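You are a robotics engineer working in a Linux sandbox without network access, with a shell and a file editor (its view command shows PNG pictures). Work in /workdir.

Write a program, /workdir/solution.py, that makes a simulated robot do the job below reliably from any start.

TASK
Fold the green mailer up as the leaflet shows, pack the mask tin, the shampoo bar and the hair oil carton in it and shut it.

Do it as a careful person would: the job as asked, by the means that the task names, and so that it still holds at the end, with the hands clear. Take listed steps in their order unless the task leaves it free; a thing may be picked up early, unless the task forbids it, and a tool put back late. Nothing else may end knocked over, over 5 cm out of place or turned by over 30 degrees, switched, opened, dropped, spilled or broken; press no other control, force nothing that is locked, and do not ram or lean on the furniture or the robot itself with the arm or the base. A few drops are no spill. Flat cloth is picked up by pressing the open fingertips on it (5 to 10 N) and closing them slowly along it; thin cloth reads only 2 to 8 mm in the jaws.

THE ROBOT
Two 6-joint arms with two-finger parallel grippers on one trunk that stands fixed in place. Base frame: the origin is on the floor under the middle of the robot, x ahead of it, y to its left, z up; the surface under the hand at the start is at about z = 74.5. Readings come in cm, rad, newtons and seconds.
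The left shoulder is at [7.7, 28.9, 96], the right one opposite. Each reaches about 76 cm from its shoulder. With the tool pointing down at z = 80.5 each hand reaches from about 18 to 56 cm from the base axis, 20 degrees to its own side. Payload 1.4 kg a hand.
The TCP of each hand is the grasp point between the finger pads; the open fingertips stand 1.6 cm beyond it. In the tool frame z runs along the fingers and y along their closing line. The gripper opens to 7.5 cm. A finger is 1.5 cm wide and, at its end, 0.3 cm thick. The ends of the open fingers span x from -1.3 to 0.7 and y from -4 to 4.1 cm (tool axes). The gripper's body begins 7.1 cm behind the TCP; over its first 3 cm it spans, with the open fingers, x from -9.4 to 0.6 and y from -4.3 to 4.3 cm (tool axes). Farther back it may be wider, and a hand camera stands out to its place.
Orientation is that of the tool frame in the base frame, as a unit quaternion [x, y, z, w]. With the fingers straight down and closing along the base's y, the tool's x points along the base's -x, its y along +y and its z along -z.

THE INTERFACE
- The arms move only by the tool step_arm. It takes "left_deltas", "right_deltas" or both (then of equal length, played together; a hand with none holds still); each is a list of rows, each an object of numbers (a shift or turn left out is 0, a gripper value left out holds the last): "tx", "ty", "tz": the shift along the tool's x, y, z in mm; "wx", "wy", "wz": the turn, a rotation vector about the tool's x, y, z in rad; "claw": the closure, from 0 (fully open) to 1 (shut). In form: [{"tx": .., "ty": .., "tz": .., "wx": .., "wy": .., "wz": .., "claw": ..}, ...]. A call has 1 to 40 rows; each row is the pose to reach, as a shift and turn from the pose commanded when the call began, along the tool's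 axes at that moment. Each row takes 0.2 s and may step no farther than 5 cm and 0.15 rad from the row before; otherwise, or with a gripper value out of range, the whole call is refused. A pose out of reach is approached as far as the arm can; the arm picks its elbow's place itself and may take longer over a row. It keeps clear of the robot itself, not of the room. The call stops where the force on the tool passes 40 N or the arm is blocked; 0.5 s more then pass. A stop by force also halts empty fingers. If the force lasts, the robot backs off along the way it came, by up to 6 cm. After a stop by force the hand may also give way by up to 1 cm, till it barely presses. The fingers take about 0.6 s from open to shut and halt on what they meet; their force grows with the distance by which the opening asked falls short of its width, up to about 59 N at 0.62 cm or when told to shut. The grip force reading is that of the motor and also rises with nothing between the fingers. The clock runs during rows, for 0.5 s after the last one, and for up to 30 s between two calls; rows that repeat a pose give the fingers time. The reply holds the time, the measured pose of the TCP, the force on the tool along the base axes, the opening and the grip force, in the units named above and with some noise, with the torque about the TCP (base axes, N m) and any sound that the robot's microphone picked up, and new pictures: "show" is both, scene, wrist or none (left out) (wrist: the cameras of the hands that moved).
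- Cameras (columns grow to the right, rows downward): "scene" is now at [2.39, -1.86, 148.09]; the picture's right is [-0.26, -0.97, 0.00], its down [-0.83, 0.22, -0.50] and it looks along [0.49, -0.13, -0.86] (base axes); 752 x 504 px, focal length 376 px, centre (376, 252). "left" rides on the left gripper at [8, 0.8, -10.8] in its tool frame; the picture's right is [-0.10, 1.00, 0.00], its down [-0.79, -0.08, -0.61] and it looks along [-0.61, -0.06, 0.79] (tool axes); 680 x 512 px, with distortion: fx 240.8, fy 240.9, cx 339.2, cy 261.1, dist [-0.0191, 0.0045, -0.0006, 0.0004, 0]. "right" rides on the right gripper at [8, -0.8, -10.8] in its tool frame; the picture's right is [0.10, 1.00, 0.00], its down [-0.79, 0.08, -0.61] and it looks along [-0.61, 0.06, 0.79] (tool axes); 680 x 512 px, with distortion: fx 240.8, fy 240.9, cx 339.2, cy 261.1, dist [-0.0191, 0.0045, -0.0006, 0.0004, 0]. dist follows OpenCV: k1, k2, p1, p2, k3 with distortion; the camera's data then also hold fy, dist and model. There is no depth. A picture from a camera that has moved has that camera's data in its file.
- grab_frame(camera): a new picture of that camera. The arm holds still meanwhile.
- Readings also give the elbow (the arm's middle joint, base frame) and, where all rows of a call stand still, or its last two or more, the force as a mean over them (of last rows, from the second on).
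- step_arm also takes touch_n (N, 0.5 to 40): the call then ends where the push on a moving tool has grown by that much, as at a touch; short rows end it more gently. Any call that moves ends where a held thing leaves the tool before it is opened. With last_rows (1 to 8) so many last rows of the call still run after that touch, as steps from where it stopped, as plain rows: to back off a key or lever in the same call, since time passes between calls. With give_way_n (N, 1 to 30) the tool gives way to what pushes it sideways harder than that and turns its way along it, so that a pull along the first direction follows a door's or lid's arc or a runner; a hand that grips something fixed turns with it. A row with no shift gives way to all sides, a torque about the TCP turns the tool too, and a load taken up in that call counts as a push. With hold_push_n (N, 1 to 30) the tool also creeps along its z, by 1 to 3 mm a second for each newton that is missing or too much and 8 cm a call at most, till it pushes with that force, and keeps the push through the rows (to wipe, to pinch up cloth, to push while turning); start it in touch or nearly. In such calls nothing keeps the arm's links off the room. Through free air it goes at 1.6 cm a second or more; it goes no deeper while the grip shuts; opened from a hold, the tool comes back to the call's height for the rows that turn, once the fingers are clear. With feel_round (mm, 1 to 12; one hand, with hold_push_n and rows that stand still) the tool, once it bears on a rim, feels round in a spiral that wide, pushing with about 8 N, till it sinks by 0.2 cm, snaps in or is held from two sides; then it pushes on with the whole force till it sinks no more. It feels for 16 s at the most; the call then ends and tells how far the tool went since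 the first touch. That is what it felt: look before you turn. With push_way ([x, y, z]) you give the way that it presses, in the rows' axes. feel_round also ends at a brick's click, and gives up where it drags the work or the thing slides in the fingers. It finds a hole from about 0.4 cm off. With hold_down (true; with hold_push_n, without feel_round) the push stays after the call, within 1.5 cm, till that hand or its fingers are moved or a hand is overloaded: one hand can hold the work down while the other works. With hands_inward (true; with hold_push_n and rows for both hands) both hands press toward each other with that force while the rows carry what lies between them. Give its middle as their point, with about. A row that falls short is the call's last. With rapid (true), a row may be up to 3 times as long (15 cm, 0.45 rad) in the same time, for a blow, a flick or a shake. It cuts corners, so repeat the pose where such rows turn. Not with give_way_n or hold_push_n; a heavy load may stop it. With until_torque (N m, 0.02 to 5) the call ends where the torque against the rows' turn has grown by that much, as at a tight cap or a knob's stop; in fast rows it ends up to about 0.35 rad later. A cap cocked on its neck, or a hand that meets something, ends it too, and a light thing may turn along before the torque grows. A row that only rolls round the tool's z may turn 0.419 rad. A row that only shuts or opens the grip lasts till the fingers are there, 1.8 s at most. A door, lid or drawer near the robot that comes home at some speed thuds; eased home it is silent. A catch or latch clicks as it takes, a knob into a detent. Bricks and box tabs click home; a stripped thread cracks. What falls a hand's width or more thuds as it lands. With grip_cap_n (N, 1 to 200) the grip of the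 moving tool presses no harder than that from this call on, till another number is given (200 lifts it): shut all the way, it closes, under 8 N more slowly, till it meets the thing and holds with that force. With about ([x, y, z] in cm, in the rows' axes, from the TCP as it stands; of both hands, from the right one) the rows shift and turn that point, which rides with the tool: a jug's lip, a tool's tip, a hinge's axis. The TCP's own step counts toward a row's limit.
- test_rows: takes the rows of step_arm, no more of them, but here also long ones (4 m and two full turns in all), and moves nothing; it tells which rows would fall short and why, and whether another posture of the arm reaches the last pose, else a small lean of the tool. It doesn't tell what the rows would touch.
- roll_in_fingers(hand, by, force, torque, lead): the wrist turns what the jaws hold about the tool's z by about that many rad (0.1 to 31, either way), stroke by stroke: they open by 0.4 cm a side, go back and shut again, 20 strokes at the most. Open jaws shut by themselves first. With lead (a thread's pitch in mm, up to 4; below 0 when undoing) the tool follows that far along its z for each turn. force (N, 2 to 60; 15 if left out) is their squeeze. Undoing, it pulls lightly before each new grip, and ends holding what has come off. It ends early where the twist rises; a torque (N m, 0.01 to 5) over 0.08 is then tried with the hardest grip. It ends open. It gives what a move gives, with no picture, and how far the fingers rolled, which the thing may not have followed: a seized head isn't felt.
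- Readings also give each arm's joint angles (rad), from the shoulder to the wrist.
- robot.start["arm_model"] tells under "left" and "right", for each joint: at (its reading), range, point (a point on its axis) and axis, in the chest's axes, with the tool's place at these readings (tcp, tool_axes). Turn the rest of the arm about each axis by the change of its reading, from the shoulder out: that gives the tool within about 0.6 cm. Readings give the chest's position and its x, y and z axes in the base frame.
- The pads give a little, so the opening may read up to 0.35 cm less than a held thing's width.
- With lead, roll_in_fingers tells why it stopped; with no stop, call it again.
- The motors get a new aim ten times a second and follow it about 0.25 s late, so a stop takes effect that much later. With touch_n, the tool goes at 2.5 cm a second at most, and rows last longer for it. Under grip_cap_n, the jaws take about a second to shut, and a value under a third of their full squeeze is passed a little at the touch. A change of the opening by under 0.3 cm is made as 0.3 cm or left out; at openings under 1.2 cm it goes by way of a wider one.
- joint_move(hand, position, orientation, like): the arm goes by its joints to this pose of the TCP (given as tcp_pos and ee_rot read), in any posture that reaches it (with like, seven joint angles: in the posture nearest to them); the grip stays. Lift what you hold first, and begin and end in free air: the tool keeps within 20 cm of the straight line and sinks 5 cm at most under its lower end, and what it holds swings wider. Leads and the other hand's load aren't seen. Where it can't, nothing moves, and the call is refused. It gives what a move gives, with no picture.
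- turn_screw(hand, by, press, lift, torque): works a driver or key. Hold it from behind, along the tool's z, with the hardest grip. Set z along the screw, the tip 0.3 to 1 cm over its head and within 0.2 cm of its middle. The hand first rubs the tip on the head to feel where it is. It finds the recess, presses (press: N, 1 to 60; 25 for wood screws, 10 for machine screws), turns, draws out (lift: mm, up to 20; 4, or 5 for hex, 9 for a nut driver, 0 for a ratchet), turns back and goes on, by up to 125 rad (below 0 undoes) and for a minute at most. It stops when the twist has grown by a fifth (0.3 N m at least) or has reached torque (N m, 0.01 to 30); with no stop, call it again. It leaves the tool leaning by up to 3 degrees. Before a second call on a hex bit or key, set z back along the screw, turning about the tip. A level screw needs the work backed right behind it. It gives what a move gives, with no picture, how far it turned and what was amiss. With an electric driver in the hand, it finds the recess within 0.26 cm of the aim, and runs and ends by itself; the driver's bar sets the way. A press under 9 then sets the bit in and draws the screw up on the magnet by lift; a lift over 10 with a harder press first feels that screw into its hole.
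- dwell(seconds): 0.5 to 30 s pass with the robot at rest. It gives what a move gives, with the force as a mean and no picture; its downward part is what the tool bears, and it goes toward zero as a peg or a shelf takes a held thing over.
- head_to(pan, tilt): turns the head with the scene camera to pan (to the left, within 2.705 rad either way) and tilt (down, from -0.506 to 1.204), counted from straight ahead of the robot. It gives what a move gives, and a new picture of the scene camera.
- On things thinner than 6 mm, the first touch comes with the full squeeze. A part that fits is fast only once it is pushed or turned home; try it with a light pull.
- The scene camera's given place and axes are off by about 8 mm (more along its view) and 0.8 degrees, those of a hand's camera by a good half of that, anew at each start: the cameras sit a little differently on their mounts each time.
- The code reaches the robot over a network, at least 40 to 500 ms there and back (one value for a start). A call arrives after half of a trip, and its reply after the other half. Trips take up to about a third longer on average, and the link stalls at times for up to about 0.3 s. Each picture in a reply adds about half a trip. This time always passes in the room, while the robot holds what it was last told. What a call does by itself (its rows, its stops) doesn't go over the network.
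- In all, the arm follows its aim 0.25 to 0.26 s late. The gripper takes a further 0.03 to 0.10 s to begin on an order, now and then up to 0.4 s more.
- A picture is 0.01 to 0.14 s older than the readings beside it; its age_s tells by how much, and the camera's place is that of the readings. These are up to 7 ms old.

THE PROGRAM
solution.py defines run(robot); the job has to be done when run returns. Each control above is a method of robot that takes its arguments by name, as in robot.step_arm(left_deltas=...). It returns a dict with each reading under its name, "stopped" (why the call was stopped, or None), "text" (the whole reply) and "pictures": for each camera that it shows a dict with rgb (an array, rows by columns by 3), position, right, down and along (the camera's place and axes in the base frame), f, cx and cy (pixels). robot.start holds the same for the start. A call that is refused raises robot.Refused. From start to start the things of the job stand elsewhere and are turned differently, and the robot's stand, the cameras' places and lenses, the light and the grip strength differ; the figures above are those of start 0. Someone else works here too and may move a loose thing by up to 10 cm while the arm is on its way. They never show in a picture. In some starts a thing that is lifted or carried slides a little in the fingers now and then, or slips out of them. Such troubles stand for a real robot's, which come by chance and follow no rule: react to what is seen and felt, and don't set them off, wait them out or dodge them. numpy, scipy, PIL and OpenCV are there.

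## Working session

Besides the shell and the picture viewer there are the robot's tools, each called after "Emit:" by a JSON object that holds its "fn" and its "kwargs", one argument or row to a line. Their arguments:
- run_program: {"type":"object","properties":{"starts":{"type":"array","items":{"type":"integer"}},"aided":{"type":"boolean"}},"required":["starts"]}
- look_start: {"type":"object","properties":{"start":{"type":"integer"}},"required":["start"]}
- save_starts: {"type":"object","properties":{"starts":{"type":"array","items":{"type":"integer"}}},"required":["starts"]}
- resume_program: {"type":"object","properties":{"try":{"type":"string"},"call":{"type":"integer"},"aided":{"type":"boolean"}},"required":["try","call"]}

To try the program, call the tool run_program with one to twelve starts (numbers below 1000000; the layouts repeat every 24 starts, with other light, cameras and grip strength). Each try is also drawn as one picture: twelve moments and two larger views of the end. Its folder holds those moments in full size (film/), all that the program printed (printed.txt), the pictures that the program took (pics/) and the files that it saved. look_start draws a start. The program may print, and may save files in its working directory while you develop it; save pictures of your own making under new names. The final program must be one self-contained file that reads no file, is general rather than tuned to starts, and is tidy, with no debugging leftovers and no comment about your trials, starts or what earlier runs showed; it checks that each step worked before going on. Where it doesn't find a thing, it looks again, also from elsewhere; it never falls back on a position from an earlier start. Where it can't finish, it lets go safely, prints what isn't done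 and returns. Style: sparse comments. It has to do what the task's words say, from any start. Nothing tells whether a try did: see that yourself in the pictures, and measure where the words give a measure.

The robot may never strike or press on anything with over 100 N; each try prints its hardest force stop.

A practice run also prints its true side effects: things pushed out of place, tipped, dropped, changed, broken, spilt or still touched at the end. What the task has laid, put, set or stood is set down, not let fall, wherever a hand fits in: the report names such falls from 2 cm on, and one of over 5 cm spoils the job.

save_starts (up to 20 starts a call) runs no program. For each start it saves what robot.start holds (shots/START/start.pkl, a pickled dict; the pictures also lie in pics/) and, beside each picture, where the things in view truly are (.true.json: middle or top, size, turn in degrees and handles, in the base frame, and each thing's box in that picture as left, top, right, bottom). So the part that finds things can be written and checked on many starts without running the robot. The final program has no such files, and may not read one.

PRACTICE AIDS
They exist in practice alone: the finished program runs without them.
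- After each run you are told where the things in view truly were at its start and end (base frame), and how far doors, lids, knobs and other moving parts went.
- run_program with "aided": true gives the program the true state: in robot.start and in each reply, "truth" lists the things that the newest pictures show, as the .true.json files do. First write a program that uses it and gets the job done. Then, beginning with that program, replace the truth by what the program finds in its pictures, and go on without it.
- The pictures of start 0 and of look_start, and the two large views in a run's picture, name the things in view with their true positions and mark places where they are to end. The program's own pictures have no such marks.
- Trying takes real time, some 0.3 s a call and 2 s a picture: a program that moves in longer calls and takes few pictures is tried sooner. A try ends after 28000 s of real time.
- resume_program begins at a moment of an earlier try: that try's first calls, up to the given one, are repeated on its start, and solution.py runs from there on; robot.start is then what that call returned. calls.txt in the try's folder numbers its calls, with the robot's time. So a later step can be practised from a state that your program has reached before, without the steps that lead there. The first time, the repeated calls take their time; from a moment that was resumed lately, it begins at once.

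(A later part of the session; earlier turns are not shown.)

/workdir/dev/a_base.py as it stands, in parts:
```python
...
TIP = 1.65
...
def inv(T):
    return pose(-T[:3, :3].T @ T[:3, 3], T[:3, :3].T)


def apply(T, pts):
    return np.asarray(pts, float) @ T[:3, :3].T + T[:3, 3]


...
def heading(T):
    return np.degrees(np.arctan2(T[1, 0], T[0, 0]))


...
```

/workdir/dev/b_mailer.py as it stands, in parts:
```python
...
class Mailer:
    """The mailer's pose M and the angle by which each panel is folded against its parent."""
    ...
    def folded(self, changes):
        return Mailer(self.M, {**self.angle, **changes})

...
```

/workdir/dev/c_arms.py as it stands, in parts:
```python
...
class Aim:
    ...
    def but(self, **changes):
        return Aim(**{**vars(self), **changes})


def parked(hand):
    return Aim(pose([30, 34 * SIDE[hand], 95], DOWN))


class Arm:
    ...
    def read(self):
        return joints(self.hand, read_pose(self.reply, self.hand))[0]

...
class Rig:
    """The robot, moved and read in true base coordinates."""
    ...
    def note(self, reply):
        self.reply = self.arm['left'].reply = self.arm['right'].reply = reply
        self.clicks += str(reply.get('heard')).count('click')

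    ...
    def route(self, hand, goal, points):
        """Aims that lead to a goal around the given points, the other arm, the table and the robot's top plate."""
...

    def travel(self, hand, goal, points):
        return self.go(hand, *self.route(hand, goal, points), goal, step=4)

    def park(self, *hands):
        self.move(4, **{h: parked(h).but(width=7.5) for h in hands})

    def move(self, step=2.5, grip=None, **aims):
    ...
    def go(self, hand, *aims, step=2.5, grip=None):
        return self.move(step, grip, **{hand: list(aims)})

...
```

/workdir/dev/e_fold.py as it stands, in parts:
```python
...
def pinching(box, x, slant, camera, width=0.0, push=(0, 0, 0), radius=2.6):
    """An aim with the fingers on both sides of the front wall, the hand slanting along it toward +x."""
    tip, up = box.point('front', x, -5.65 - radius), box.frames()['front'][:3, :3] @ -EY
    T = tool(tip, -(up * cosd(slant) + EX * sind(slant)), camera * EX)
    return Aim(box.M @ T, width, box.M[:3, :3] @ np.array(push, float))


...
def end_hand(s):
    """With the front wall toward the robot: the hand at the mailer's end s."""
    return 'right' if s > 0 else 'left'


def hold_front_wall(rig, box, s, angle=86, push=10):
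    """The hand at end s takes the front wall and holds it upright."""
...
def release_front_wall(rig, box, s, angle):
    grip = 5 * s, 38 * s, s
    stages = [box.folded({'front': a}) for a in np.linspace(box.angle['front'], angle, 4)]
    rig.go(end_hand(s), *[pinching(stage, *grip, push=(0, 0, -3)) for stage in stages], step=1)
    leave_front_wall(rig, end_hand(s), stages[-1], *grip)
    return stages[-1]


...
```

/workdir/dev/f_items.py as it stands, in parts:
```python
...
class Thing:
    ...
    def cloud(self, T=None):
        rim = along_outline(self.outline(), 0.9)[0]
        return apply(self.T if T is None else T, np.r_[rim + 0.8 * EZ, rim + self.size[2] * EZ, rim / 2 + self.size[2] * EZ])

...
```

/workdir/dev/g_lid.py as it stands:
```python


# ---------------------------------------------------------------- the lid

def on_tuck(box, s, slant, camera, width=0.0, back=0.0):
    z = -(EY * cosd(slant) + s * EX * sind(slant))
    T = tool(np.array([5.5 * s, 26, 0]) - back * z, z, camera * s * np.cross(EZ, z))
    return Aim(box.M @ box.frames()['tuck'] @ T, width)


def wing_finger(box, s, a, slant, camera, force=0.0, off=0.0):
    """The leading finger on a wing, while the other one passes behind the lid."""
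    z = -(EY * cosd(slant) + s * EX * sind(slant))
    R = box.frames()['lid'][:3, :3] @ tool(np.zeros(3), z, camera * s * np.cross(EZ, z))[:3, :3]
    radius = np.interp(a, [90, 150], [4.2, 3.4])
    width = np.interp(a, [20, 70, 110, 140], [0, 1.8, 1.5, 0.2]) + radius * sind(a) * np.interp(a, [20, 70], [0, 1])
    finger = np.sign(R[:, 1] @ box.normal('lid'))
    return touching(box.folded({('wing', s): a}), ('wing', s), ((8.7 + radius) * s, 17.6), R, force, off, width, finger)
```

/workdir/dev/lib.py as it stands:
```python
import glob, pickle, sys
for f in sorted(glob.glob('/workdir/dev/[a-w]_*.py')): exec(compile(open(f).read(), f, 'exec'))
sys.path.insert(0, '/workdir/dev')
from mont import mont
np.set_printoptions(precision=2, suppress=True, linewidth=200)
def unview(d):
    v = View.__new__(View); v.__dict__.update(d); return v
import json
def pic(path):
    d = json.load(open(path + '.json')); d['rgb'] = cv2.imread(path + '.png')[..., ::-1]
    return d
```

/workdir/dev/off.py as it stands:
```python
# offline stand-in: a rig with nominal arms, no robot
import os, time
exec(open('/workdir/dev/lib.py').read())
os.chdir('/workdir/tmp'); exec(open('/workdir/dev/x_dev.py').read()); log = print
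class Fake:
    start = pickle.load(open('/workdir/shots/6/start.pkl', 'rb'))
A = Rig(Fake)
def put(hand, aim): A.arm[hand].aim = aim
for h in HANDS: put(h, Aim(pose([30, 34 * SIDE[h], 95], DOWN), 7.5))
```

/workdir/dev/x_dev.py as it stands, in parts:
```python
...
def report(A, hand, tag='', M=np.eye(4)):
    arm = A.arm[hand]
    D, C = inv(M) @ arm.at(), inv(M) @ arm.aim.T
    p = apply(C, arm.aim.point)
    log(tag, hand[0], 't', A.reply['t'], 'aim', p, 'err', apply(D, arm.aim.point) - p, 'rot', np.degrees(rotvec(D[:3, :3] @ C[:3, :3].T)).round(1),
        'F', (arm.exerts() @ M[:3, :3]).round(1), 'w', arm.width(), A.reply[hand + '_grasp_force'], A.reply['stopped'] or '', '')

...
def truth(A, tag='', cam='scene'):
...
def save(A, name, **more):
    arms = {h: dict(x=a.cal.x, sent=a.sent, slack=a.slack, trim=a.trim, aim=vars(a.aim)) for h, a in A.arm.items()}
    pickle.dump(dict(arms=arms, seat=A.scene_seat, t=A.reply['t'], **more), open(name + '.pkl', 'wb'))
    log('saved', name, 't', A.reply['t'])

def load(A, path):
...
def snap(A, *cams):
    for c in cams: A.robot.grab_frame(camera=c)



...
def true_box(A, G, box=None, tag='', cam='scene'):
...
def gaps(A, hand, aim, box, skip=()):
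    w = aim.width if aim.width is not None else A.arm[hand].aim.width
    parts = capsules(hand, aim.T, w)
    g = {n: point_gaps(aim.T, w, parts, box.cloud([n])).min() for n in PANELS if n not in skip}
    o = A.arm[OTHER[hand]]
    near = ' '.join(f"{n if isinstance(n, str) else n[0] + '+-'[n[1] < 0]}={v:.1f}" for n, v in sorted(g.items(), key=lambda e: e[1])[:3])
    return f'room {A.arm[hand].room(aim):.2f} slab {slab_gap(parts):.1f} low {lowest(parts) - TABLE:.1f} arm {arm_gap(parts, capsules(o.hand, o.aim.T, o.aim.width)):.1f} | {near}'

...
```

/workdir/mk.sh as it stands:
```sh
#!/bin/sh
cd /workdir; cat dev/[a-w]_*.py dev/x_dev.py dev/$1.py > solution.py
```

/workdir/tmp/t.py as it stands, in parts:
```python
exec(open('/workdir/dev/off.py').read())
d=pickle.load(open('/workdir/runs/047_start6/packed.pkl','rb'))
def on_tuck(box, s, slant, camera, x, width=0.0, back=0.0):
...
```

```bash
cd /workdir; ls runs/047_start6 runs/047_start6/film; cat runs/047_start6/log.txt | tail -30; ls runs | tail -50 | tr '\n' ' '
```

```text
runs/047_start6:
calls.txt
film
film.png
log.txt
packed.pkl
pics
printed.txt
solution.py

runs/047_start6/film:
00_500s.png
01_555s.png
02_585s.png
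03_596s.png
04_628s.png
05_639s.png
06_673s.png
07_687s.png
08_712s.png
09_750s.png
10_761s.png
11_762s.png
     shampoo bar [-27.7  -12.46  -0.15] -14 0
     hair oil carton [-26.61  12.07  -0.15] -10 0
mask tin right 32.0 3.4307451248168945
taken r t 610.5 aim [ 49.31 -29.28  82.79] err [ 0.13 -0.25 -0.21] rot [ 0.1 -0.1 -0. ] F [-0.5  0.2  0.8] w 5.36 16.1  
up r t 612.4 aim [ 49.31 -29.28  90.79] err [-0.14 -0.04 -0.22] rot [-0.   0.6  0.1] F [0.1 0.1 0.6] w 5.36 15.6  
over r t 626.0 aim [40.7   3.68 83.69] err [0.08 0.15 0.15] rot [ 0.3 -0.2 -0.2] F [ 0.1 -0.1 -0.6] w 5.36 16.0  
down r t 627.8 aim [45.84  3.51 75.98] err [-0.62 -0.16 -0.22] rot [-0.4  0.6  0.4] F [-0.1 -0.1 -1. ] w 5.36 14.7  
open r t 629.2 aim [45.84  3.51 75.98] err [-0.28 -0.08 -0.13] rot [-0.   0.1  0. ] F [-0.5 -0.2  1.2] w 5.97 0.0  
     mask tin [-2.69 -0.29  0.15] 30 0
     (45.2, -0.9, 74.6, -94.0, 0) LBE=90 LFE=90 LIW=93 LOW=90 LWT=87 RFE=90 RIW=90 ROW=90 RWT=89
shampoo bar left 32.0 0.5700323581695557
taken l t 651.8 aim [28.81 29.94 82.39] err [-0.15  0.08 -0.16] rot [0.5 0.3 0.2] F [-1.2 -0.3  3.1] w 3.95 14.2  
up l t 653.8 aim [28.81 29.94 90.39] err [ 0.04  0.34 -0.32] rot [0.6 0.5 0.3] F [-1.5 -1.1  3.2] w 3.95 15.1  
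over l t 674.0 aim [40.49 -3.07 83.29] err [-0.07 -0.07  0.  ] rot [-0.1 -0.3 -0.5] F [-0.4  0.2  0.3] w 3.95 14.6  
down l t 675.8 aim [45.63 -3.23 75.58] err [-0.48  0.14 -0.17] rot [ 0.7  0.3 -0.8] F [ 0.  -0.1 -1.6] w 3.95 14.4  
open l t 676.7 aim [45.63 -3.23 75.58] err [-0.12  0.04 -0.02] rot [ 0.1 -0.1 -0.6] F [-0.5  0.2  0.6] w 4.45 0.0  
     shampoo bar [3.48 0.34 0.15] 0 0
     (45.2, -0.9, 74.6, -94.0, 0) LBE=90 LFE=90 LIW=93 LOW=90 LWT=87 RFE=90 RIW=90 ROW=90 RWT=89
     mask tin [-4.8  -0.24  0.15] 28 0
     shampoo bar [4.88 0.44 0.15] 6 0
     (45.3, -0.9, 74.6, -94.0, 0) LBE=90 LFE=90 LIW=93 LOW=90 LWT=87 RFE=90 RIW=90 ROW=90 RWT=89
hair oil carton left 32.0 29.033992767333984
taken l t 726.1 aim [58.26 26.69 75.48] err [-0.1   0.15 -0.36] rot [ 0.2 -0.2  0.4] F [-2.   0.1  2.7] w 2.36 15.6  
up l t 728.1 aim [58.26 26.69 83.48] err [-0.19  0.03 -0.28] rot [0.2 0.4 0.4] F [-0.4 -0.   0.9] w 2.36 14.8  
over l t 748.5 aim [45.84  0.22 76.38] err [-0.07  0.37 -0.23] rot [0.3 0.4 0. ] F [-0.5  0.1  1. ] w 2.36 14.7  
down l t 750.2 aim [45.84  0.22 75.78] err [-0.21  0.45 -0.11] rot [ 0.2  0.9 -0.1] F [ 0.2 -0.2 -1.5] w 2.36 15.2  
open l t 751.2 aim [45.84  0.22 75.78] err [ 0.05  0.35 -0.07] rot [-0.   0.5 -0.3] F [-0.4  0.   1.1] w 2.85 0.1  
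     hair oil carton [-0.11  0.19  0.15] 0 0
     (45.3, -0.9, 74.6, -94.0, 0) LBE=90 LFE=90 LIW=93 LOW=90 LWT=87 RFE=90 RIW=90 ROW=90 RWT=89
saved packed t 761.1
003_start1 004_start1 005_start1 006_start2 007_start13 008_start13 009_start13 010_start13 011_start13 012_start13 013_start13 014_start13 014_start2 015_start13 016_start13 017_start13 018_start13 019_start13 020_start13 021_start6 022_start6 023_start6 024_start6 025_start6 026_start6 027_start6 028_start6 029_start6 030_start6 031_start6 032_start6 033_start6 034_start6 035_start6 036_start6 037_start6 038_start6 039_start6 040_start6 041_start6 042_start6 043_start6 044_start6 045_start6 046_start6 047_start6 
```

View /workdir/runs/047_start6/film/11_762s.png

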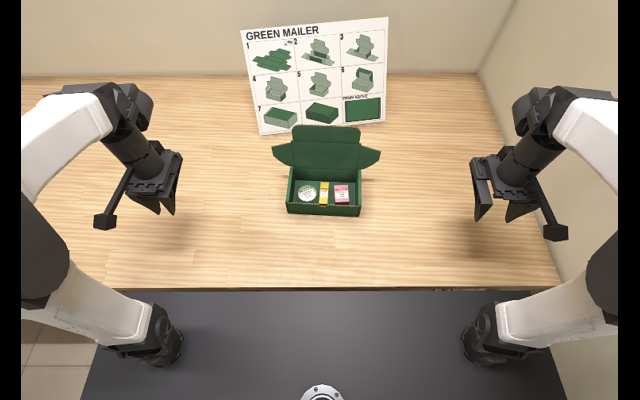

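```bash
cd /workdir; cat > tmp/w1.py <<'EOF'
exec(open('/workdir/dev/off.py').read())
d = pickle.load(open('/workdir/runs/047_start6/packed.pkl','rb'))
box = Mailer(d['M'], d['angle'])
print(box.angle, box.M[:3,3], heading(box.M))
for s in (1,-1):
    hand, holder = end_hand(s), end_hand(-s)
    put(holder, pinching(box, -5*s, -38*s, -s))
    for slant, cam in ((65,-1),(72,1),(80,1)):
        print(s, slant, cam)
        for a in (0,30,60,90,120,140,157):
            aim = wing_finger(box, s, a, slant, cam)
            print('  ', a, 'w %.1f'%aim.width, apply(inv(box.M)@aim.T,[0,0,TIP]), gaps(A, hand, aim, box.folded({('wing',s):a})))
    put(holder, parked(holder).but(width=7.5))
EOF
python3 tmp/w1.py
```

```text
{'base': 0.0, 'front': 89.1, 'back': 88.2, 'lid': -0.0, 'tuck': 0.7, ('front ear', 1): 89.5, ('back ear', 1): 85.6, ('outer', 1): 89.6, ('top', 1): 89.3, ('inner', 1): 90.1, ('wing', 1): -0.0, ('front ear', -1): 89.5, ('back ear', -1): 89.5, ('outer', -1): 89.6, ('top', -1): 86.7, ('inner', -1): 92.7, ('wing', -1): -0.1} [45.16  0.54 74.65] -91.81916093900574
1 65 -1
   0 w 0.0 [12.9   6.77 11.92] room 0.40 slab 22.5 low 6.4 arm 17.9 | wing+=0.2 lid=3.1 outer+=6.0
   30 w 0.8 [12.54  4.76 11.98] room 0.40 slab 23.2 low 6.5 arm 16.3 | wing+=0.3 lid=2.8 outer+=5.9
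   60 w 4.3 [11.15  4.86 11.98] room 0.37 slab 23.3 low 6.4 arm 14.3 | wing+=0.2 lid=1.8 outer+=5.4
   90 w 5.8 [ 9.1   4.85 11.98] room 0.26 slab 23.2 low 6.4 arm 12.1 | wing+=0.2 lid=1.8 outer+=4.6
   120 w 4.4 [ 7.15  4.81 11.98] room 0.16 slab 23.1 low 6.4 arm 10.8 | wing+=0.4 lid=1.0 tuck=3.8
   140 w 2.5 [ 7.6   3.18 12.03] room 0.17 slab 23.0 low 6.5 arm 10.8 | wing+=0.2 lid=0.9 tuck=4.0
   157 w 1.5 [ 6.27  3.91 12.01] room 0.11 slab 22.9 low 6.5 arm 10.4 | wing+=0.2 lid=0.2 outer+=3.4
1 72 1
   0 w 0.0 [12.9   7.02 11.91] room 0.28 slab 23.8 low 6.1 arm 18.0 | wing+=0.2 lid=3.9 outer+=4.6
   30 w 0.8 [12.54  4.76 11.98] room 0.28 slab 24.6 low 6.1 arm 16.3 | wing+=0.3 lid=3.5 outer+=4.3
   60 w 4.3 [11.15  4.86 11.98] room 0.29 slab 24.6 low 6.1 arm 14.3 | wing+=0.2 lid=2.2 back=4.2
   90 w 5.8 [ 9.1   4.85 11.98] room 0.30 slab 24.4 low 6.1 arm 12.2 | wing+=0.3 lid=1.7 tuck=2.7
   120 w 4.4 [ 7.15  4.81 11.98] room 0.32 slab 24.2 low 6.1 arm 10.8 | wing+=0.4 lid=1.0 tuck=1.1
   140 w 2.5 [ 7.54  3.25 12.03] room 0.32 slab 24.2 low 6.2 arm 10.8 | wing+=0.2 lid=0.6 tuck=1.4
   157 w 1.5 [ 6.41  3.58 12.02] room 0.34 slab 24.1 low 6.2 arm 10.3 | lid=0.1 wing+=0.2 tuck=0.4
1 80 1
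   0 w 0.0 [12.9   6.77 11.92] room 0.14 slab 23.6 low 4.1 arm 17.9 | wing+=0.2 lid=4.0 back=4.4
   30 w 0.8 [12.54  4.76 11.98] room 0.14 slab 24.1 low 4.2 arm 16.4 | wing+=0.3 lid=3.6 top+=4.4
   60 w 4.3 [11.15  4.86 11.98] room 0.15 slab 23.9 low 4.2 arm 14.4 | wing+=0.2 lid=2.2 back=4.5
   90 w 5.8 [ 9.1   4.85 11.98] room 0.17 slab 23.6 low 4.2 arm 12.2 | wing+=0.3 lid=1.8 tuck=3.3
   120 w 4.4 [ 7.15  4.81 11.98] room 0.20 slab 23.3 low 4.2 arm 10.8 | wing+=0.5 lid=1.0 tuck=1.7
   140 w 2.5 [ 7.47  3.33 12.03] room 0.20 slab 22.9 low 4.2 arm 10.8 | wing+=0.2 lid=0.7 tuck=2.0
   157 w 1.5 [ 6.29  3.86 12.01] room 0.22 slab 22.8 low 4.2 arm 10.4 | wing+=0.2 lid=0.2 tuck=1.1
-1 65 -1
   0 w 0.0 [-12.9    6.77  11.92] room 0.40 slab 21.3 low 6.4 arm 17.9 | wing-=0.2 lid=3.1 outer-=6.0
   30 w 0.8 [-12.54   4.76  11.98] room 0.40 slab 22.1 low 6.5 arm 16.3 | wing-=0.4 lid=2.8 outer-=5.9
   60 w 4.3 [-11.15   4.86  11.98] room 0.40 slab 22.3 low 6.4 arm 14.3 | wing-=0.5 lid=1.8 outer-=5.4
   90 w 5.8 [-9.1   4.85 11.98] room 0.40 slab 22.5 low 6.4 arm 12.1 | wing-=0.4 lid=1.8 outer-=4.6
   120 w 4.4 [-7.15  4.81 11.98] room 0.35 slab 22.7 low 6.4 arm 10.8 | wing-=0.4 lid=1.0 tuck=3.8
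   140 w 2.5 [-7.31  3.52 12.02] room 0.36 slab 23.1 low 6.5 arm 10.8 | wing-=0.2 lid=0.5 tuck=3.8
   157 w 1.5 [-6.29  3.86 12.01] room 0.30 slab 23.0 low 6.5 arm 10.4 | wing-=0.2 lid=0.2 outer-=3.4
-1 72 1
   0 w 0.0 [-12.9    7.02  11.91] room 0.28 slab 22.5 low 6.1 arm 18.0 | wing-=0.2 lid=3.9 outer-=4.6
   30 w 0.8 [-12.54   4.76  11.98] room 0.27 slab 23.4 low 6.1 arm 16.3 | wing-=0.3 lid=3.5 outer-=4.3
   60 w 4.3 [-11.15   4.86  11.98] room 0.27 slab 23.6 low 6.1 arm 14.3 | wing-=0.5 lid=2.2 back=4.2
   90 w 5.8 [-9.1   4.85 11.98] room 0.28 slab 23.9 low 6.1 arm 12.2 | wing-=0.4 lid=1.7 tuck=2.7
   120 w 4.4 [-7.15  4.81 11.98] room 0.29 slab 24.0 low 6.1 arm 10.8 | wing-=0.4 lid=1.0 tuck=1.1
   140 w 2.5 [-7.38  3.44 12.03] room 0.29 slab 24.5 low 6.2 arm 10.8 | wing-=0.2 lid=0.3 tuck=1.3
   157 w 1.5 [-6.41  3.58 12.02] room 0.30 slab 24.4 low 6.2 arm 10.3 | lid=0.1 wing-=0.2 tuck=0.4
-1 80 1
   0 w 0.0 [-12.9    6.77  11.92] room 0.14 slab 21.7 low 4.1 arm 17.9 | wing-=0.2 lid=4.0 back=4.4
   30 w 0.8 [-12.54   4.76  11.98] room 0.14 slab 22.6 low 4.2 arm 16.4 | wing-=0.4 lid=3.6 top-=4.4
   60 w 4.3 [-11.15   4.86  11.98] room 0.13 slab 23.1 low 4.2 arm 14.4 | wing-=0.5 lid=2.2 back=4.5
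   90 w 5.8 [-9.1   4.85 11.98] room 0.14 slab 23.6 low 4.2 arm 12.2 | wing-=0.4 lid=1.7 tuck=3.3
   120 w 4.4 [-7.15  4.81 11.98] room 0.15 slab 23.9 low 4.2 arm 10.8 | wing-=0.4 lid=1.0 tuck=1.7
   140 w 2.5 [-7.31  3.52 12.02] room 0.15 slab 23.9 low 4.2 arm 10.8 | wing-=0.2 lid=0.5 tuck=1.9
   157 w 1.5 [-6.29  3.86 12.01] room 0.16 slab 23.7 low 4.2 arm 10.4 | wing-=0.2 lid=0.2 tuck=1.1
```

```bash
cd /workdir; cat >> dev/g_lid.py <<'EOF'


def fold_wing(rig, box, s, top=157):
    hand, name = end_hand(s), ('wing', s)

    def finger(a, force=0.0, off=0.0):
        return wing_finger(box, s, a, 66, -1, force, off)
    start = box.angle[name]
    rig.travel(hand, finger(start, off=1.5), box.cloud())
    for part in np.split(np.linspace(start, top, 12), 4):
        rig.go(hand, *[finger(a, np.interp(a, [0, 100, 140], [2, 3.5, 0])) for a in part], step=1)
        report(rig, hand, 'wing %.0f' % part[-1], box.M); truth(rig, 'over')
    rig.note(rig.robot.dwell(seconds=6))
    truth(rig, 'held', hand)
    rig.go(hand, *[finger(a) for a in np.linspace(top, 75, 6)], finger(75, off=1.5), step=1.2)
    truth(rig, 'after')
    return box.folded({name: 90})
EOF
cat > dev/e1.py <<'EOF'


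def run(robot):
    A = Rig(robot)
    d = load(A, '047_start6/packed'); G = d['G']
    box = Mailer(d['M'], d['angle'])
    for s in (1, -1):
        box = hold_front_wall(A, box, -s, 88, 10)
        box = fold_wing(A, box, s)
        box = true_box(A, G, box)
        A.travel(end_hand(s), parked(end_hand(s)), box.cloud())
        box = release_front_wall(A, box, -s, 88)
        box = true_box(A, G, box)
    A.travel('right', parked('right'), box.cloud())
    save(A, 'wings', G=G, M=box.M, angle=box.angle)
EOF
./mk.sh e1; ./dry
```

```text
dry ok 77.39999999999999
```

Emit:
{"fn": "resume_program", "kwargs": {
  "try": "047_start6",
  "call": 312,
  "aided": true
}}

```text
start 6: the program ran to its end; ended at 888 s after 47 calls; force stops 0; side effects: none; picture: runs/048_start6/film.png
truly, at the start (base frame, cm): green mailer middle [44.0, -8.5, 74.6], turned -1.0 degrees; mask tin middle [52.8, -29.9, 75.7], turned -41.0 degrees; green mailer inside top [44.0, -8.1, 74.8], turned -1.0 degrees; shampoo bar middle [34.7, 27.6, 75.5], turned -108.0 degrees; hair oil carton middle [59.1, 24.8, 75.6], turned -104.0 degrees; green mailer left lid wing middle [33.1, 9.1, 74.6], turned to 0.0 degrees (shut 90.0, open 0.0); green mailer left back ear middle [32.0, 0.3, 74.6], turned to 0.0 degrees (shut 90.0, open 0.0); green mailer tuck flap middle [44.2, 17.2, 74.6], turned to -0.0 degrees (shut 90.0, open 0.0); green mailer lid middle [44.1, 9.0, 74.6], turned to -0.0 degrees (shut 90.0, open 0.0); green mailer left front ear middle [31.9, -17.0, 74.6], turned to -0.0 degrees (shut 90.0, open 0.0); green mailer left outer wall middle [31.0, -8.4, 74.6], turned to -0.0 degrees (shut 90.0, open 0.0); green mailer left wall top middle [27.5,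 -8.3, 74.6], turned to 0.0 degrees (shut 90.0, open 0.0); green mailer left inner wall middle [24.0, -8.3, 74.6], turned to 0.0 degrees (shut 90.0, open 0.0); green mailer back wall middle [44.0, 0.3, 74.6], turned to -0.0 degrees (shut 90.0, open 0.0); green mailer front wall middle [43.9, -17.3, 74.6], turned to 0.0 degrees (shut 90.0, open 0.0); green mailer right lid wing middle [55.1, 8.9, 74.6], turned to 0.0 degrees (shut 90.0, open 0.0)
truly, at the end (base frame, cm): green mailer middle [44.4, -0.5, 74.6], turned -93.0 degrees; mask tin middle [44.6, 4.3, 76.0], turned -63.0 degrees; green mailer inside top [44.8, -0.6, 74.8], turned -93.0 degrees; shampoo bar middle [45.0, -5.5, 75.8], turned -89.0 degrees; hair oil carton middle [44.7, -0.5, 75.9], turned -94.0 degrees; green mailer left wall top middle [44.9, 9.0, 81.0], turned to 86.6 degrees (shut 90.0, open 0.0); green mailer left lid wing middle [48.0, 8.0, 86.5], turned to 89.7 degrees (shut 90.0, open 0.0); green mailer right lid wing middle [49.2, -11.8, 86.5], turned to 0.4 degrees (shut 90.0, open 0.0); green mailer right wall top middle [43.9, -10.0, 81.0], turned to 88.9 degrees (shut 90.0, open 0.0); green mailer right front ear middle [40.7, -9.9, 77.7], turned to 89.5 degrees (shut 90.0, open 0.0); green mailer left outer wall middle [44.9, 9.3, 77.8], turned to 89.6 degrees (shut 90.0, open 0.0); green mailer left inner wall middle [44.9, 8.6, 77.9], turned to 92.7 degrees (shut 90.0, open 0.0); green mailer right outer wall middle [43.8, -10.4, 77.8], turned to 89.6 degrees (shut 90.0, open 0.0); green mailer right inner wall middle [43.9, -9.7, 77.9], turned to 90.4 degrees (shut 90.0, open 0.0); green mailer right back ear middle [47.0, -10.2, 77.6], turned to 89.5 degrees (shut 90.0, open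 0.0); green mailer front wall middle [38.7, -0.2, 77.8], turned to 89.2 degrees (shut 90.0, open 0.0)
truly, parts that move: green mailer left lid wing turns from 90 (shut) to 0 (open) degrees: 0 at the start, -0.1 to 152.6 on the way, 89.7 at the end; green mailer left back ear turns from 90 (shut) to 0 (open) degrees: 0 at the start, 0 to 89.5 on the way, 89.5 at the end; green mailer tuck flap turns from 90 (shut) to 0 (open) degrees: -0 at the start, -0 to 0.5 on the way, 0.3 at the end; green mailer lid turns from 90 (shut) to 0 (open) degrees: -0 at the start, -2.5 to 6 on the way, -0.1 at the end; green mailer left front ear turns from 90 (shut) to 0 (open) degrees: -0 at the start, -0 to 89.6 on the way, 89.5 at the end; green mailer left outer wall turns from 90 (shut) to 0 (open) degrees: -0 at the start, -0 to 89.6 on the way, 89.6 at the end; green mailer left wall top turns from 90 (shut) to 0 (open) degrees: 0 at the start, 0 to 86.7 on the way, 86.6 at the end; green mailer left inner wall turns from 90 (shut) to 0 (open) degrees: 0 at the start, 0 to 92.7 on the way, 92.7 at the end
```

```bash
cd /workdir; ./lg
```

```text
wing 29 r t 792.1 aim [12.58  4.37 12.  ] err [-0.09 -0.16  0.22] rot [0.  0.9 0.3] F [-1.5 -1.  -0.7] w 0.57 0.3  
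    over (45.1, -0.7, 74.8, -94.0, 1) BW=91 FW=90 LBE=90 LIW=93 LOW=90 LWT=87 RIW=90 RLW=2 ROW=90 RWT=89
wing 71 r t 794.0 aim [10.42  2.18 12.07] err [-0.69 -0.41  0.16] rot [-0.7  0.9  0.9] F [ 0.1 -0.6 -0.2] w 5.78 0.0  
    over (45.1, -0.7, 74.7, -94.0, 0) BW=91 FW=89 LBE=90 LIW=93 LOW=90 LWT=87 RIW=90 RLW=1 ROW=90 RWT=89
wing 114 r t 795.7 aim [ 7.48  2.33 12.06] err [-0.3   0.04  0.16] rot [0.8 0.1 0.3] F [-0.3  0.2  0. ] w 4.86 0.0  
    over FW=89 LBE=90 LIW=93 LOW=90 LWT=87 RIW=90 RLW=1 ROW=90 RWT=89
wing 157 r t 797.9 aim [ 6.27  2.01 12.07] err [ 0.03  0.09 -0.01] rot [ 0.3 -0.1 -0.1] F [-0.1 -0.1  0.1] w 2.47 0.5  
    over FW=89 LBE=90 LIW=93 LOW=90 LWT=87 RIW=90 RLW=-1 ROW=90 RWT=89 lid=2
    held (45.1, -0.7, 74.7, -94.0, 1) FW=89 LFE=90 LIW=93 LOW=90 LWT=87 RIW=90 ROW=90 RWT=89 lid=3
    after (45.0, -0.7, 74.7, -94.0, 0) BW=91 FW=89 LFE=90 LIW=93 LOW=90 LWT=87 RIW=90 ROW=90 RWT=89 lid=1
     (45.0, -0.7, 74.7, -94.0, 0) BW=91 FW=89 LFE=90 LIW=93 LOW=90 LWT=87 RIW=90 ROW=90 RWT=89 lid=1
     (44.8, -0.5, 74.6, -94.0, 0) BW=91 FW=89 LFE=90 LIW=93 LOW=90 LWT=87 RIW=90 RWT=89 lid=1
wing 28 l t 852.7 aim [-12.58   3.78  11.9 ] err [ 0.03 -0.22 -0.24] rot [-0.5 -0.1 -0.2] F [ 1.2 -1.4 -0.3] w 0.57 0.2  
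    over (44.5, -0.4, 74.9, -94.0, 2) BW=91 FW=91 LFE=90 LIW=93 LLW=14 LOW=90 LWT=87 RIW=90 ROW=90 RWT=89 lid=5
wing 71 l t 854.5 aim [-10.42   1.58  11.85] err [ 0.12 -0.18 -0.04] rot [-0.6 -0.1 -0. ] F [ 2.2 -1.1 -0.1] w 5.74 0.0  
    over (44.5, -0.4, 74.9, -93.0, 3) BW=91 FW=91 LFE=90 LIW=93 LLW=64 LOW=90 LWT=87 RIW=90 ROW=90 RWT=89 lid=6
wing 114 l t 857.1 aim [-7.48  1.72 11.85] err [ 0.06  0.   -0.09] rot [-0.1 -0.2  0.2] F [ 1.  -0.5 -0.1] w 4.86 0.1  
    over (44.5, -0.4, 74.6, -93.0, 0) FW=89 LFE=90 LIW=93 LLW=114 LOW=90 LWT=87 RIW=90 ROW=90 RWT=89 lid=-1
wing 157 l t 859.3 aim [-6.29  1.36 11.84] err [-0.54  0.39 -0.13] rot [0.3 0.5 1. ] F [ 1.7 -1.2 -0.1] w 2.89 0.8  
    over (44.5, -0.4, 74.7, -93.0, 1) FW=89 LFE=90 LIW=93 LLW=133 LOW=90 LWT=87 RIW=90 ROW=90 RWT=89 lid=2
    held FW=90 LIW=93 LLW=153 LOW=90 LWT=87 RBE=90 RFE=90 RIW=90 ROW=90 RWT=89 lid=4
    after (44.5, -0.4, 74.7, -93.0, 0) BW=91 FW=89 LIW=93 LLW=90 LOW=90 LWT=87 RBE=90 RFE=90 RIW=90 ROW=90 RWT=89
     (44.5, -0.4, 74.7, -93.0, 0) BW=91 FW=89 LIW=93 LLW=90 LOW=90 LWT=87 RBE=90 RFE=90 RIW=90 ROW=90 RWT=89
     (44.4, -0.5, 74.6, -93.0, 0) BW=91 FW=89 LWT=87 RBE=90 RFE=90 RIW=90 ROW=90 RWT=89
saved wings t 888.1
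```

```bash
cd /workdir; ls runs/048_start6/pics | grep png | head -30; cat runs/048_start6/calls.txt | sed -n 313,335p | cut -c1-120
```

```text
374_scene.png
381_scene.png
383_scene.png
385_scene.png
387_scene.png
389_right.png
391_scene.png
392_scene.png
397_scene.png
404_scene.png
406_scene.png
408_scene.png
410_scene.png
412_left.png
414_scene.png
415_scene.png
420_scene.png
313 769.6 s step_arm
314 771.1 s step_arm
315 773.9 s step_arm
316 776.1 s step_arm
317 789.5 s step_arm
318 792.1 s step_arm
319 792.3 s grab_frame
320 794.0 s step_arm
321 794.2 s grab_frame
322 795.7 s step_arm
323 795.9 s grab_frame
324 797.9 s step_arm
325 798.1 s grab_frame
326 804.9 s dwell
327 805.2 s grab_frame
328 808.2 s step_arm
329 808.4 s grab_frame
330 808.7 s grab_frame
331 817.0 s step_arm
332 819.2 s step_arm
333 821.0 s step_arm
334 822.7 s step_arm
335 822.9 s grab_frame
```

```bash
cd /workdir; python3 - <<'EOF'
from PIL import Image
ims=[Image.open(f'runs/048_start6/pics/{n}_scene.png') for n in (381,383,385,387,404,406)]
W=Image.new('RGB',(3*480,2*400))
for i,im in enumerate(ims):
    W.paste(im.crop((280,80,520,280)).resize((480,400),Image.LANCZOS),((i%3)*480,(i//3)*400))
W.save('tmp/m.png')
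EOF
```

```text
(no output)
```

View /workdir/tmp/m.png

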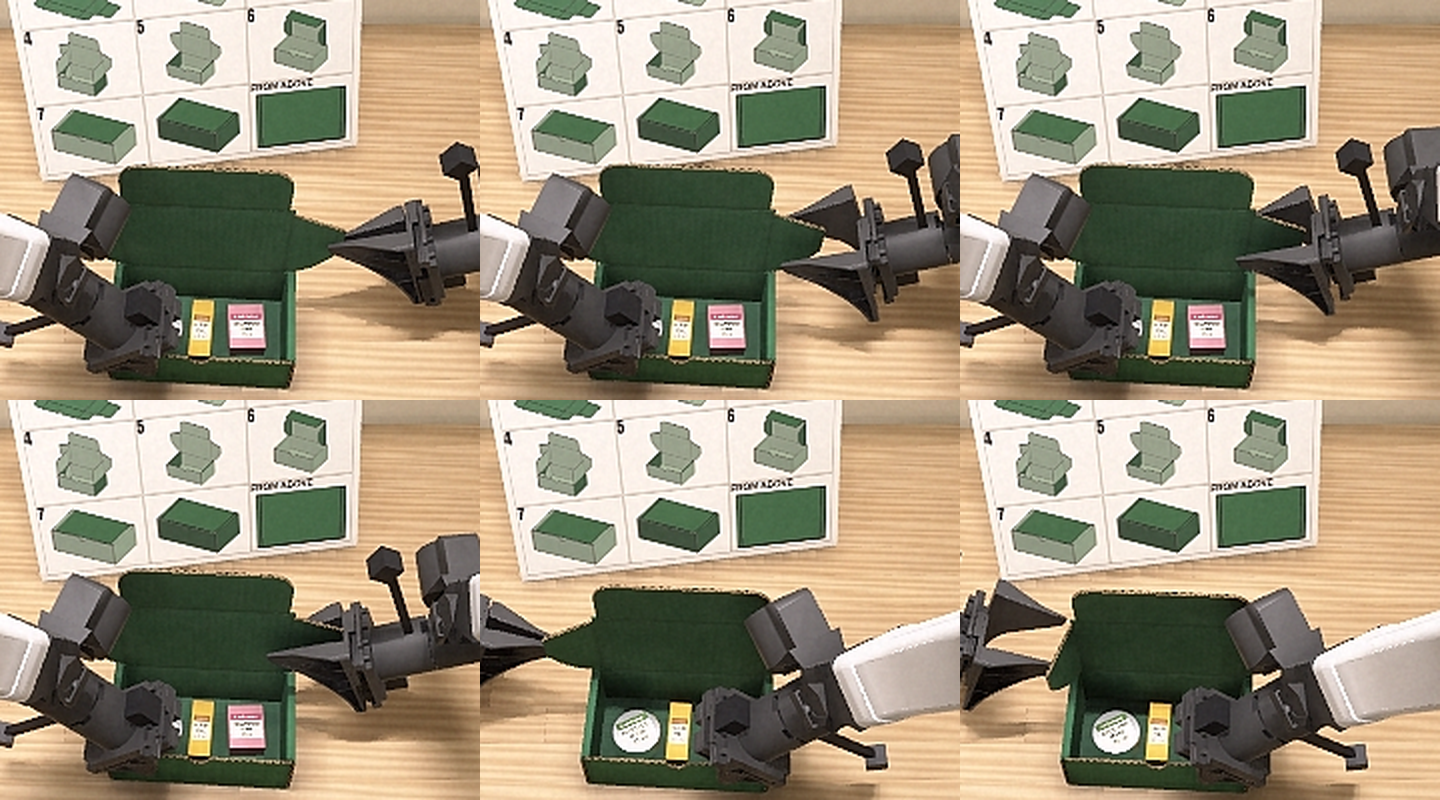

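```bash
cd /workdir; cat > dev/e1.py <<'EOF'


def run(robot):
    A = Rig(robot)
    d = load(A, '047_start6/packed'); G = d['G']
    box = Mailer(d['M'], d['angle'])
    s = 1; hand = 'right'
    box = hold_front_wall(A, box, -s, 88, 10)
    def finger(a, force=0.0, off=0.0):
        return wing_finger(box, s, a, 66, -1, force, off)
    A.travel(hand, finger(0, off=1.5), box.cloud())
    report(A, hand, 'start', box.M); truth(A, 'start'); snap(A, hand)
    for a in (0, 8, 16, 24, 32):
        A.go(hand, finger(a, 2), step=1)
        report(A, hand, a, box.M); truth(A, 'start'); snap(A, hand)
EOF
./mk.sh e1; ./dry
```

```text
dry ok 19.4
```

Emit:
{"fn": "resume_program", "kwargs": {
  "try": "047_start6",
  "call": 312,
  "aided": true
}}

```text
start 6: the program ran to its end; ended at 800 s after 22 calls; force stops 0; side effects: mailer front is still touched; mailer right dust is still touched; picture: runs/049_start6/film.png
truly, at the start (base frame, cm): green mailer middle [44.0, -8.5, 74.6], turned -1.0 degrees; mask tin middle [52.8, -29.9, 75.7], turned -41.0 degrees; green mailer inside top [44.0, -8.1, 74.8], turned -1.0 degrees; shampoo bar middle [34.7, 27.6, 75.5], turned -108.0 degrees; hair oil carton middle [59.1, 24.8, 75.6], turned -104.0 degrees; green mailer left lid wing middle [33.1, 9.1, 74.6], turned to 0.0 degrees (shut 90.0, open 0.0); green mailer left back ear middle [32.0, 0.3, 74.6], turned to 0.0 degrees (shut 90.0, open 0.0); green mailer tuck flap middle [44.2, 17.2, 74.6], turned to -0.0 degrees (shut 90.0, open 0.0); green mailer lid middle [44.1, 9.0, 74.6], turned to -0.0 degrees (shut 90.0, open 0.0); green mailer left front ear middle [31.9, -17.0, 74.6], turned to -0.0 degrees (shut 90.0, open 0.0); green mailer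 left outer wall middle [31.0, -8.4, 74.6], turned to -0.0 degrees (shut 90.0, open 0.0); green mailer left wall top middle [27.5, -8.3, 74.6], turned to 0.0 degrees (shut 90.0, open 0.0); green mailer left inner wall middle [24.0, -8.3, 74.6], turned to 0.0 degrees (shut 90.0, open 0.0); green mailer back wall middle [44.0, 0.3, 74.6], turned to -0.0 degrees (shut 90.0, open 0.0); green mailer front wall middle [43.9, -17.3, 74.6], turned to 0.0 degrees (shut 90.0, open 0.0); green mailer right lid wing middle [55.1, 8.9, 74.6], turned to 0.0 degrees (shut 90.0, open 0.0)
truly, at the end (base frame, cm): green mailer middle [45.3, -0.7, 74.8], turned -93.0 degrees; mask tin middle [45.4, 4.1, 76.1], turned -63.0 degrees; green mailer inside top [45.7, -0.8, 75.0], turned -93.0 degrees; shampoo bar middle [45.8, -5.7, 76.0], turned -89.0 degrees; hair oil carton middle [45.5, -0.7, 76.0], turned -94.0 degrees; green mailer right lid wing middle [49.5, -12.0, 86.7], turned to 5.4 degrees (shut 90.0, open 0.0); green mailer left front ear middle [42.6, 8.9, 77.7], turned to 89.5 degrees (shut 90.0, open 0.0); green mailer front wall middle [39.6, -0.4, 77.8], turned to 89.4 degrees (shut 90.0, open 0.0); green mailer left inner wall middle [45.8, 8.4, 78.0], turned to 92.7 degrees (shut 90.0, open 0.0); green mailer left outer wall middle [45.8, 9.1, 78.0], turned to 89.6 degrees (shut 90.0, open 0.0); green mailer left wall top middle [45.7, 8.8, 81.1], turned to 86.7 degrees (shut 90.0, open 0.0); green mailer right wall top middle [44.6, -10.2, 81.1], turned to 89.1 degrees (shut 90.0, open 0.0); green mailer left back ear middle [48.9, 8.6, 77.9], turned to 89.5 degrees (shut 90.0, open 0.0); green mailer right outer wall middle [44.7, -10.6, 78.0], turned to 89.6 degrees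 (shut 90.0, open 0.0); green mailer right inner wall middle [44.7, -9.9, 78.0], turned to 90.3 degrees (shut 90.0, open 0.0); green mailer back wall middle [50.8, -1.0, 78.1], turned to 90.8 degrees (shut 90.0, open 0.0)
truly, parts that move: green mailer left lid wing turns from 90 (shut) to 0 (open) degrees: 0 at the start, -0.1 to 0 on the way, -0.1 at the end; green mailer left back ear turns from 90 (shut) to 0 (open) degrees: 0 at the start, 0 to 89.5 on the way, 89.5 at the end; green mailer tuck flap turns from 90 (shut) to 0 (open) degrees: -0 at the start, -0 to 0.5 on the way, 0.5 at the end; green mailer lid turns from 90 (shut) to 0 (open) degrees: -0 at the start, -2.6 to -0 on the way, -2.6 at the end; green mailer left front ear turns from 90 (shut) to 0 (open) degrees: -0 at the start, -0 to 89.5 on the way, 89.5 at the end; green mailer left outer wall turns from 90 (shut) to 0 (open) degrees: -0 at the start, -0 to 89.6 on the way, 89.6 at the end; green mailer left wall top turns from 90 (shut) to 0 (open) degrees: 0 at the start, 0 to 86.7 on the way, 86.7 at the end; green mailer left inner wall turns from 90 (shut) to 0 (open) degrees: 0 at the start, 0 to 92.7 on the way, 92.7 at the end
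```

```bash
cd /workdir; ./lg; python3 - <<'EOF'
from PIL import Image
import glob
d=sorted(glob.glob('runs/*/'))[-1]
sc=sorted(glob.glob(d+'pics/*_scene.png'))[-6:]; wr=sorted(glob.glob(d+'pics/*_right.png'))[-6:]
W=Image.new('RGB',(4*360,2*300))
for i,k in enumerate((0,1,3,5)):
    W.paste(Image.open(sc[k]).crop((370,110,520,235)).resize((360,300),Image.LANCZOS),(i*360,0))
    W.paste(Image.open(wr[k]).crop((160,150,520,450)),(i*360,300))
W.save('tmp/m.png')
EOF
```

```text
start r t 789.8 aim [12.9   8.27 11.87] err [-0.43 -0.66  0.04] rot [-3.4  0.9  0.6] F [-1.   4.7 -1.7] w 0.27 17.0  
    start (45.6, -0.6, 74.6, -92.0, 0) BW=86 FW=88 LIW=93 LOW=90 LWT=87 RIW=90 ROW=90 RWT=89 lid=-3
0 r t 791.8 aim [12.9   6.68 11.92] err [-0.47 -0.33  0.22] rot [-0.1  0.9  0.7] F [ 0.8 -1.3 -0.5] w 0.27 17.3  
    start (45.5, -0.6, 74.7, -92.0, 0) BW=89 FW=88 LBE=90 LFE=90 LIW=93 LOW=90 LWT=87 RIW=90 RLW=2 ROW=90 RWT=89
8 r t 793.4 aim [12.92  5.89 11.95] err [-0.3  -0.14  0.25] rot [0.6 0.9 0.4] F [ 0.9 -2.3 -0.4] w 0.27 16.7  
    start (45.4, -0.7, 74.7, -93.0, 1) BW=90 FW=89 LBE=90 LFE=90 LIW=93 LOW=90 LWT=87 RIW=90 RLW=2 ROW=90 RWT=89
16 r t 795.0 aim [12.85  5.25 11.97] err [-0.2   0.12  0.4 ] rot [1.9 0.8 0.4] F [ 0.6 -3.2 -0.3] w 0.27 16.9  
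    start (45.4, -0.7, 74.8, -93.0, 2) BW=91 FW=89 LBE=90 LFE=90 LIW=93 LOW=90 LWT=87 RIW=90 RLW=2 ROW=90 RWT=89
24 r t 797.1 aim [12.7   4.68 11.99] err [-0.28 -0.04  0.18] rot [0.9 0.9 0.6] F [ 0.2 -1.8 -0.4] w 0.42 7.3  
    start (45.3, -0.7, 74.8, -93.0, 2) BW=91 FW=89 LBE=90 LFE=90 LIW=93 LOW=90 LWT=87 RIW=90 RLW=5 ROW=90 RWT=89
32 r t 799.2 aim [12.47  4.14 12.  ] err [-0.25 -0.17  0.14] rot [-0.5  0.7  0.5] F [-0.8 -0.3 -0.6] w 1.03 0.8  
    start (45.3, -0.7, 74.8, -93.0, 1) BW=91 FW=89 LBE=90 LFE=90 LIW=93 LOW=90 LWT=87 RIW=90 RLW=5 ROW=90 RWT=89
```

View /workdir/tmp/m.png

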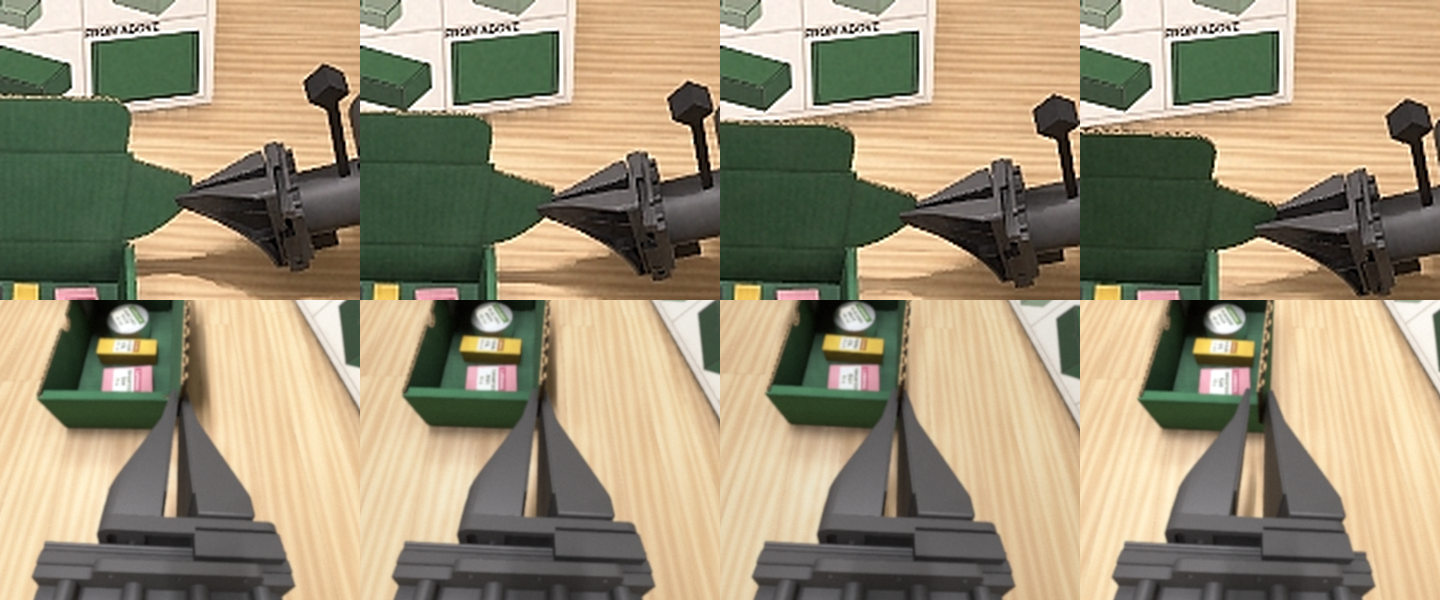

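```bash
cd /workdir; python3 - <<'EOF'
import re
p='dev/c_arms.py'; s=open(p).read()
s=s.replace("""    def travel(self, hand, goal, points):
        return self.go(hand, *self.route(hand, goal, points), goal, step=4)
""","""    def travel(self, hand, goal, points):
        aim = self.arm[hand].aim
        if goal.width is not None and goal.width < aim.width:
            self.go(hand, aim.but(width=goal.width), step=4, grip=200)
        return self.go(hand, *self.route(hand, goal, points), goal, step=4)
""")
open(p,'w').write(s)
EOF
cat > dev/e1.py <<'EOF'


def run(robot):
    A = Rig(robot)
    d = load(A, '047_start6/packed'); G = d['G']
    box = Mailer(d['M'], d['angle'])
    for s in (1, -1):
        box = hold_front_wall(A, box, -s, 88, 10)
        box = true_box(A, G, box)
        box = fold_wing(A, box, s)
        box = true_box(A, G, box)
        A.travel(end_hand(s), parked(end_hand(s)), box.cloud())
        box = release_front_wall(A, box, -s, 88)
        box = true_box(A, G, box)
    A.travel('right', parked('right'), box.cloud())
    save(A, 'wings', G=G, M=box.M, angle=box.angle)
EOF
./mk.sh e1; ./dry
```

```text
dry ok 81.6
```

Emit:
{"fn": "resume_program", "kwargs": {
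  "try": "047_start6",
  "call": 312,
  "aided": true
}}

```text
start 6: the program ran to its end; ended at 893 s after 55 calls; force stops 0; side effects: none; picture: runs/050_start6/film.png
truly, at the start (base frame, cm): green mailer middle [44.0, -8.5, 74.6], turned -1.0 degrees; mask tin middle [52.8, -29.9, 75.7], turned -41.0 degrees; green mailer inside top [44.0, -8.1, 74.8], turned -1.0 degrees; shampoo bar middle [34.7, 27.6, 75.5], turned -108.0 degrees; hair oil carton middle [59.1, 24.8, 75.6], turned -104.0 degrees; green mailer left lid wing middle [33.1, 9.1, 74.6], turned to 0.0 degrees (shut 90.0, open 0.0); green mailer left back ear middle [32.0, 0.3, 74.6], turned to 0.0 degrees (shut 90.0, open 0.0); green mailer tuck flap middle [44.2, 17.2, 74.6], turned to -0.0 degrees (shut 90.0, open 0.0); green mailer lid middle [44.1, 9.0, 74.6], turned to -0.0 degrees (shut 90.0, open 0.0); green mailer left front ear middle [31.9, -17.0, 74.6], turned to -0.0 degrees (shut 90.0, open 0.0); green mailer left outer wall middle [31.0, -8.4, 74.6], turned to -0.0 degrees (shut 90.0, open 0.0); green mailer left wall top middle [27.5, -8.3, 74.6], turned to 0.0 degrees (shut 90.0, open 0.0); green mailer left inner wall middle [24.0, -8.3, 74.6], turned to 0.0 degrees (shut 90.0, open 0.0); green mailer back wall middle [44.0, 0.3, 74.6], turned to -0.0 degrees (shut 90.0, open 0.0); green mailer front wall middle [43.9, -17.3, 74.6], turned to 0.0 degrees (shut 90.0, open 0.0); green mailer right lid wing middle [55.1, 8.9, 74.6], turned to 0.0 degrees (shut 90.0, open 0.0)
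truly, at the end (base frame, cm): green mailer middle [43.7, -0.9, 74.6], turned -96.0 degrees; mask tin middle [44.1, 3.9, 76.0], turned -67.0 degrees; green mailer inside top [44.1, -0.9, 74.8], turned -96.0 degrees; shampoo bar middle [43.9, -5.9, 75.8], turned -92.0 degrees; hair oil carton middle [44.0, -0.8, 75.9], turned -97.0 degrees; green mailer right lid wing middle [47.0, -12.1, 86.5], turned to 25.5 degrees (shut 90.0, open 0.0); green mailer left wall top middle [44.8, 8.6, 81.0], turned to 86.6 degrees (shut 90.0, open 0.0); green mailer left lid wing middle [47.9, 7.6, 86.5], turned to 86.9 degrees (shut 90.0, open 0.0); green mailer right wall top middle [42.7, -10.3, 81.0], turned to 89.0 degrees (shut 90.0, open 0.0); green mailer right front ear middle [39.5, -9.9, 77.7], turned to 89.5 degrees (shut 90.0, open 0.0); green mailer left outer wall middle [44.8, 8.9, 77.8], turned to 89.6 degrees (shut 90.0, open 0.0); green mailer right outer wall middle [42.6, -10.6, 77.8], turned to 89.6 degrees (shut 90.0, open 0.0); green mailer left inner wall middle [44.8, 8.2, 77.9], turned to 92.7 degrees (shut 90.0, open 0.0); green mailer right inner wall middle [42.7, -9.9, 77.9], turned to 90.3 degrees (shut 90.0, open 0.0); green mailer right back ear middle [45.8, -10.7, 77.6], turned to 89.5 degrees (shut 90.0, open 0.0); green mailer front wall middle [38.1, -0.2, 77.8], turned to 89.2 degrees (shut 90.0, open 0.0)
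truly, parts that move: green mailer left lid wing turns from 90 (shut) to 0 (open) degrees: 0 at the start, -0.1 to 146.9 on the way, 86.9 at the end; green mailer left back ear turns from 90 (shut) to 0 (open) degrees: 0 at the start, 0 to 0 on the way, 0 at the end; green mailer tuck flap turns from 90 (shut) to 0 (open) degrees: -0 at the start, -1.2 to 0.5 on the way, -1.1 at the end; green mailer lid turns from 90 (shut) to 0 (open) degrees: -0 at the start, -1.1 to 8 on the way, -0.3 at the end; green mailer left front ear turns from 90 (shut) to 0 (open) degrees: -0 at the start, -0 to -0 on the way, -0 at the end; green mailer left outer wall turns from 90 (shut) to 0 (open) degrees: -0 at the start, -0 to 89.6 on the way, 89.6 at the end; green mailer left wall top turns from 90 (shut) to 0 (open) degrees: 0 at the start, 0 to 86.7 on the way, 86.6 at the end; green mailer left inner wall turns from 90 (shut) to 0 (open) degrees: 0 at the start, 0 to 92.7 on the way, 92.7 at the end
```

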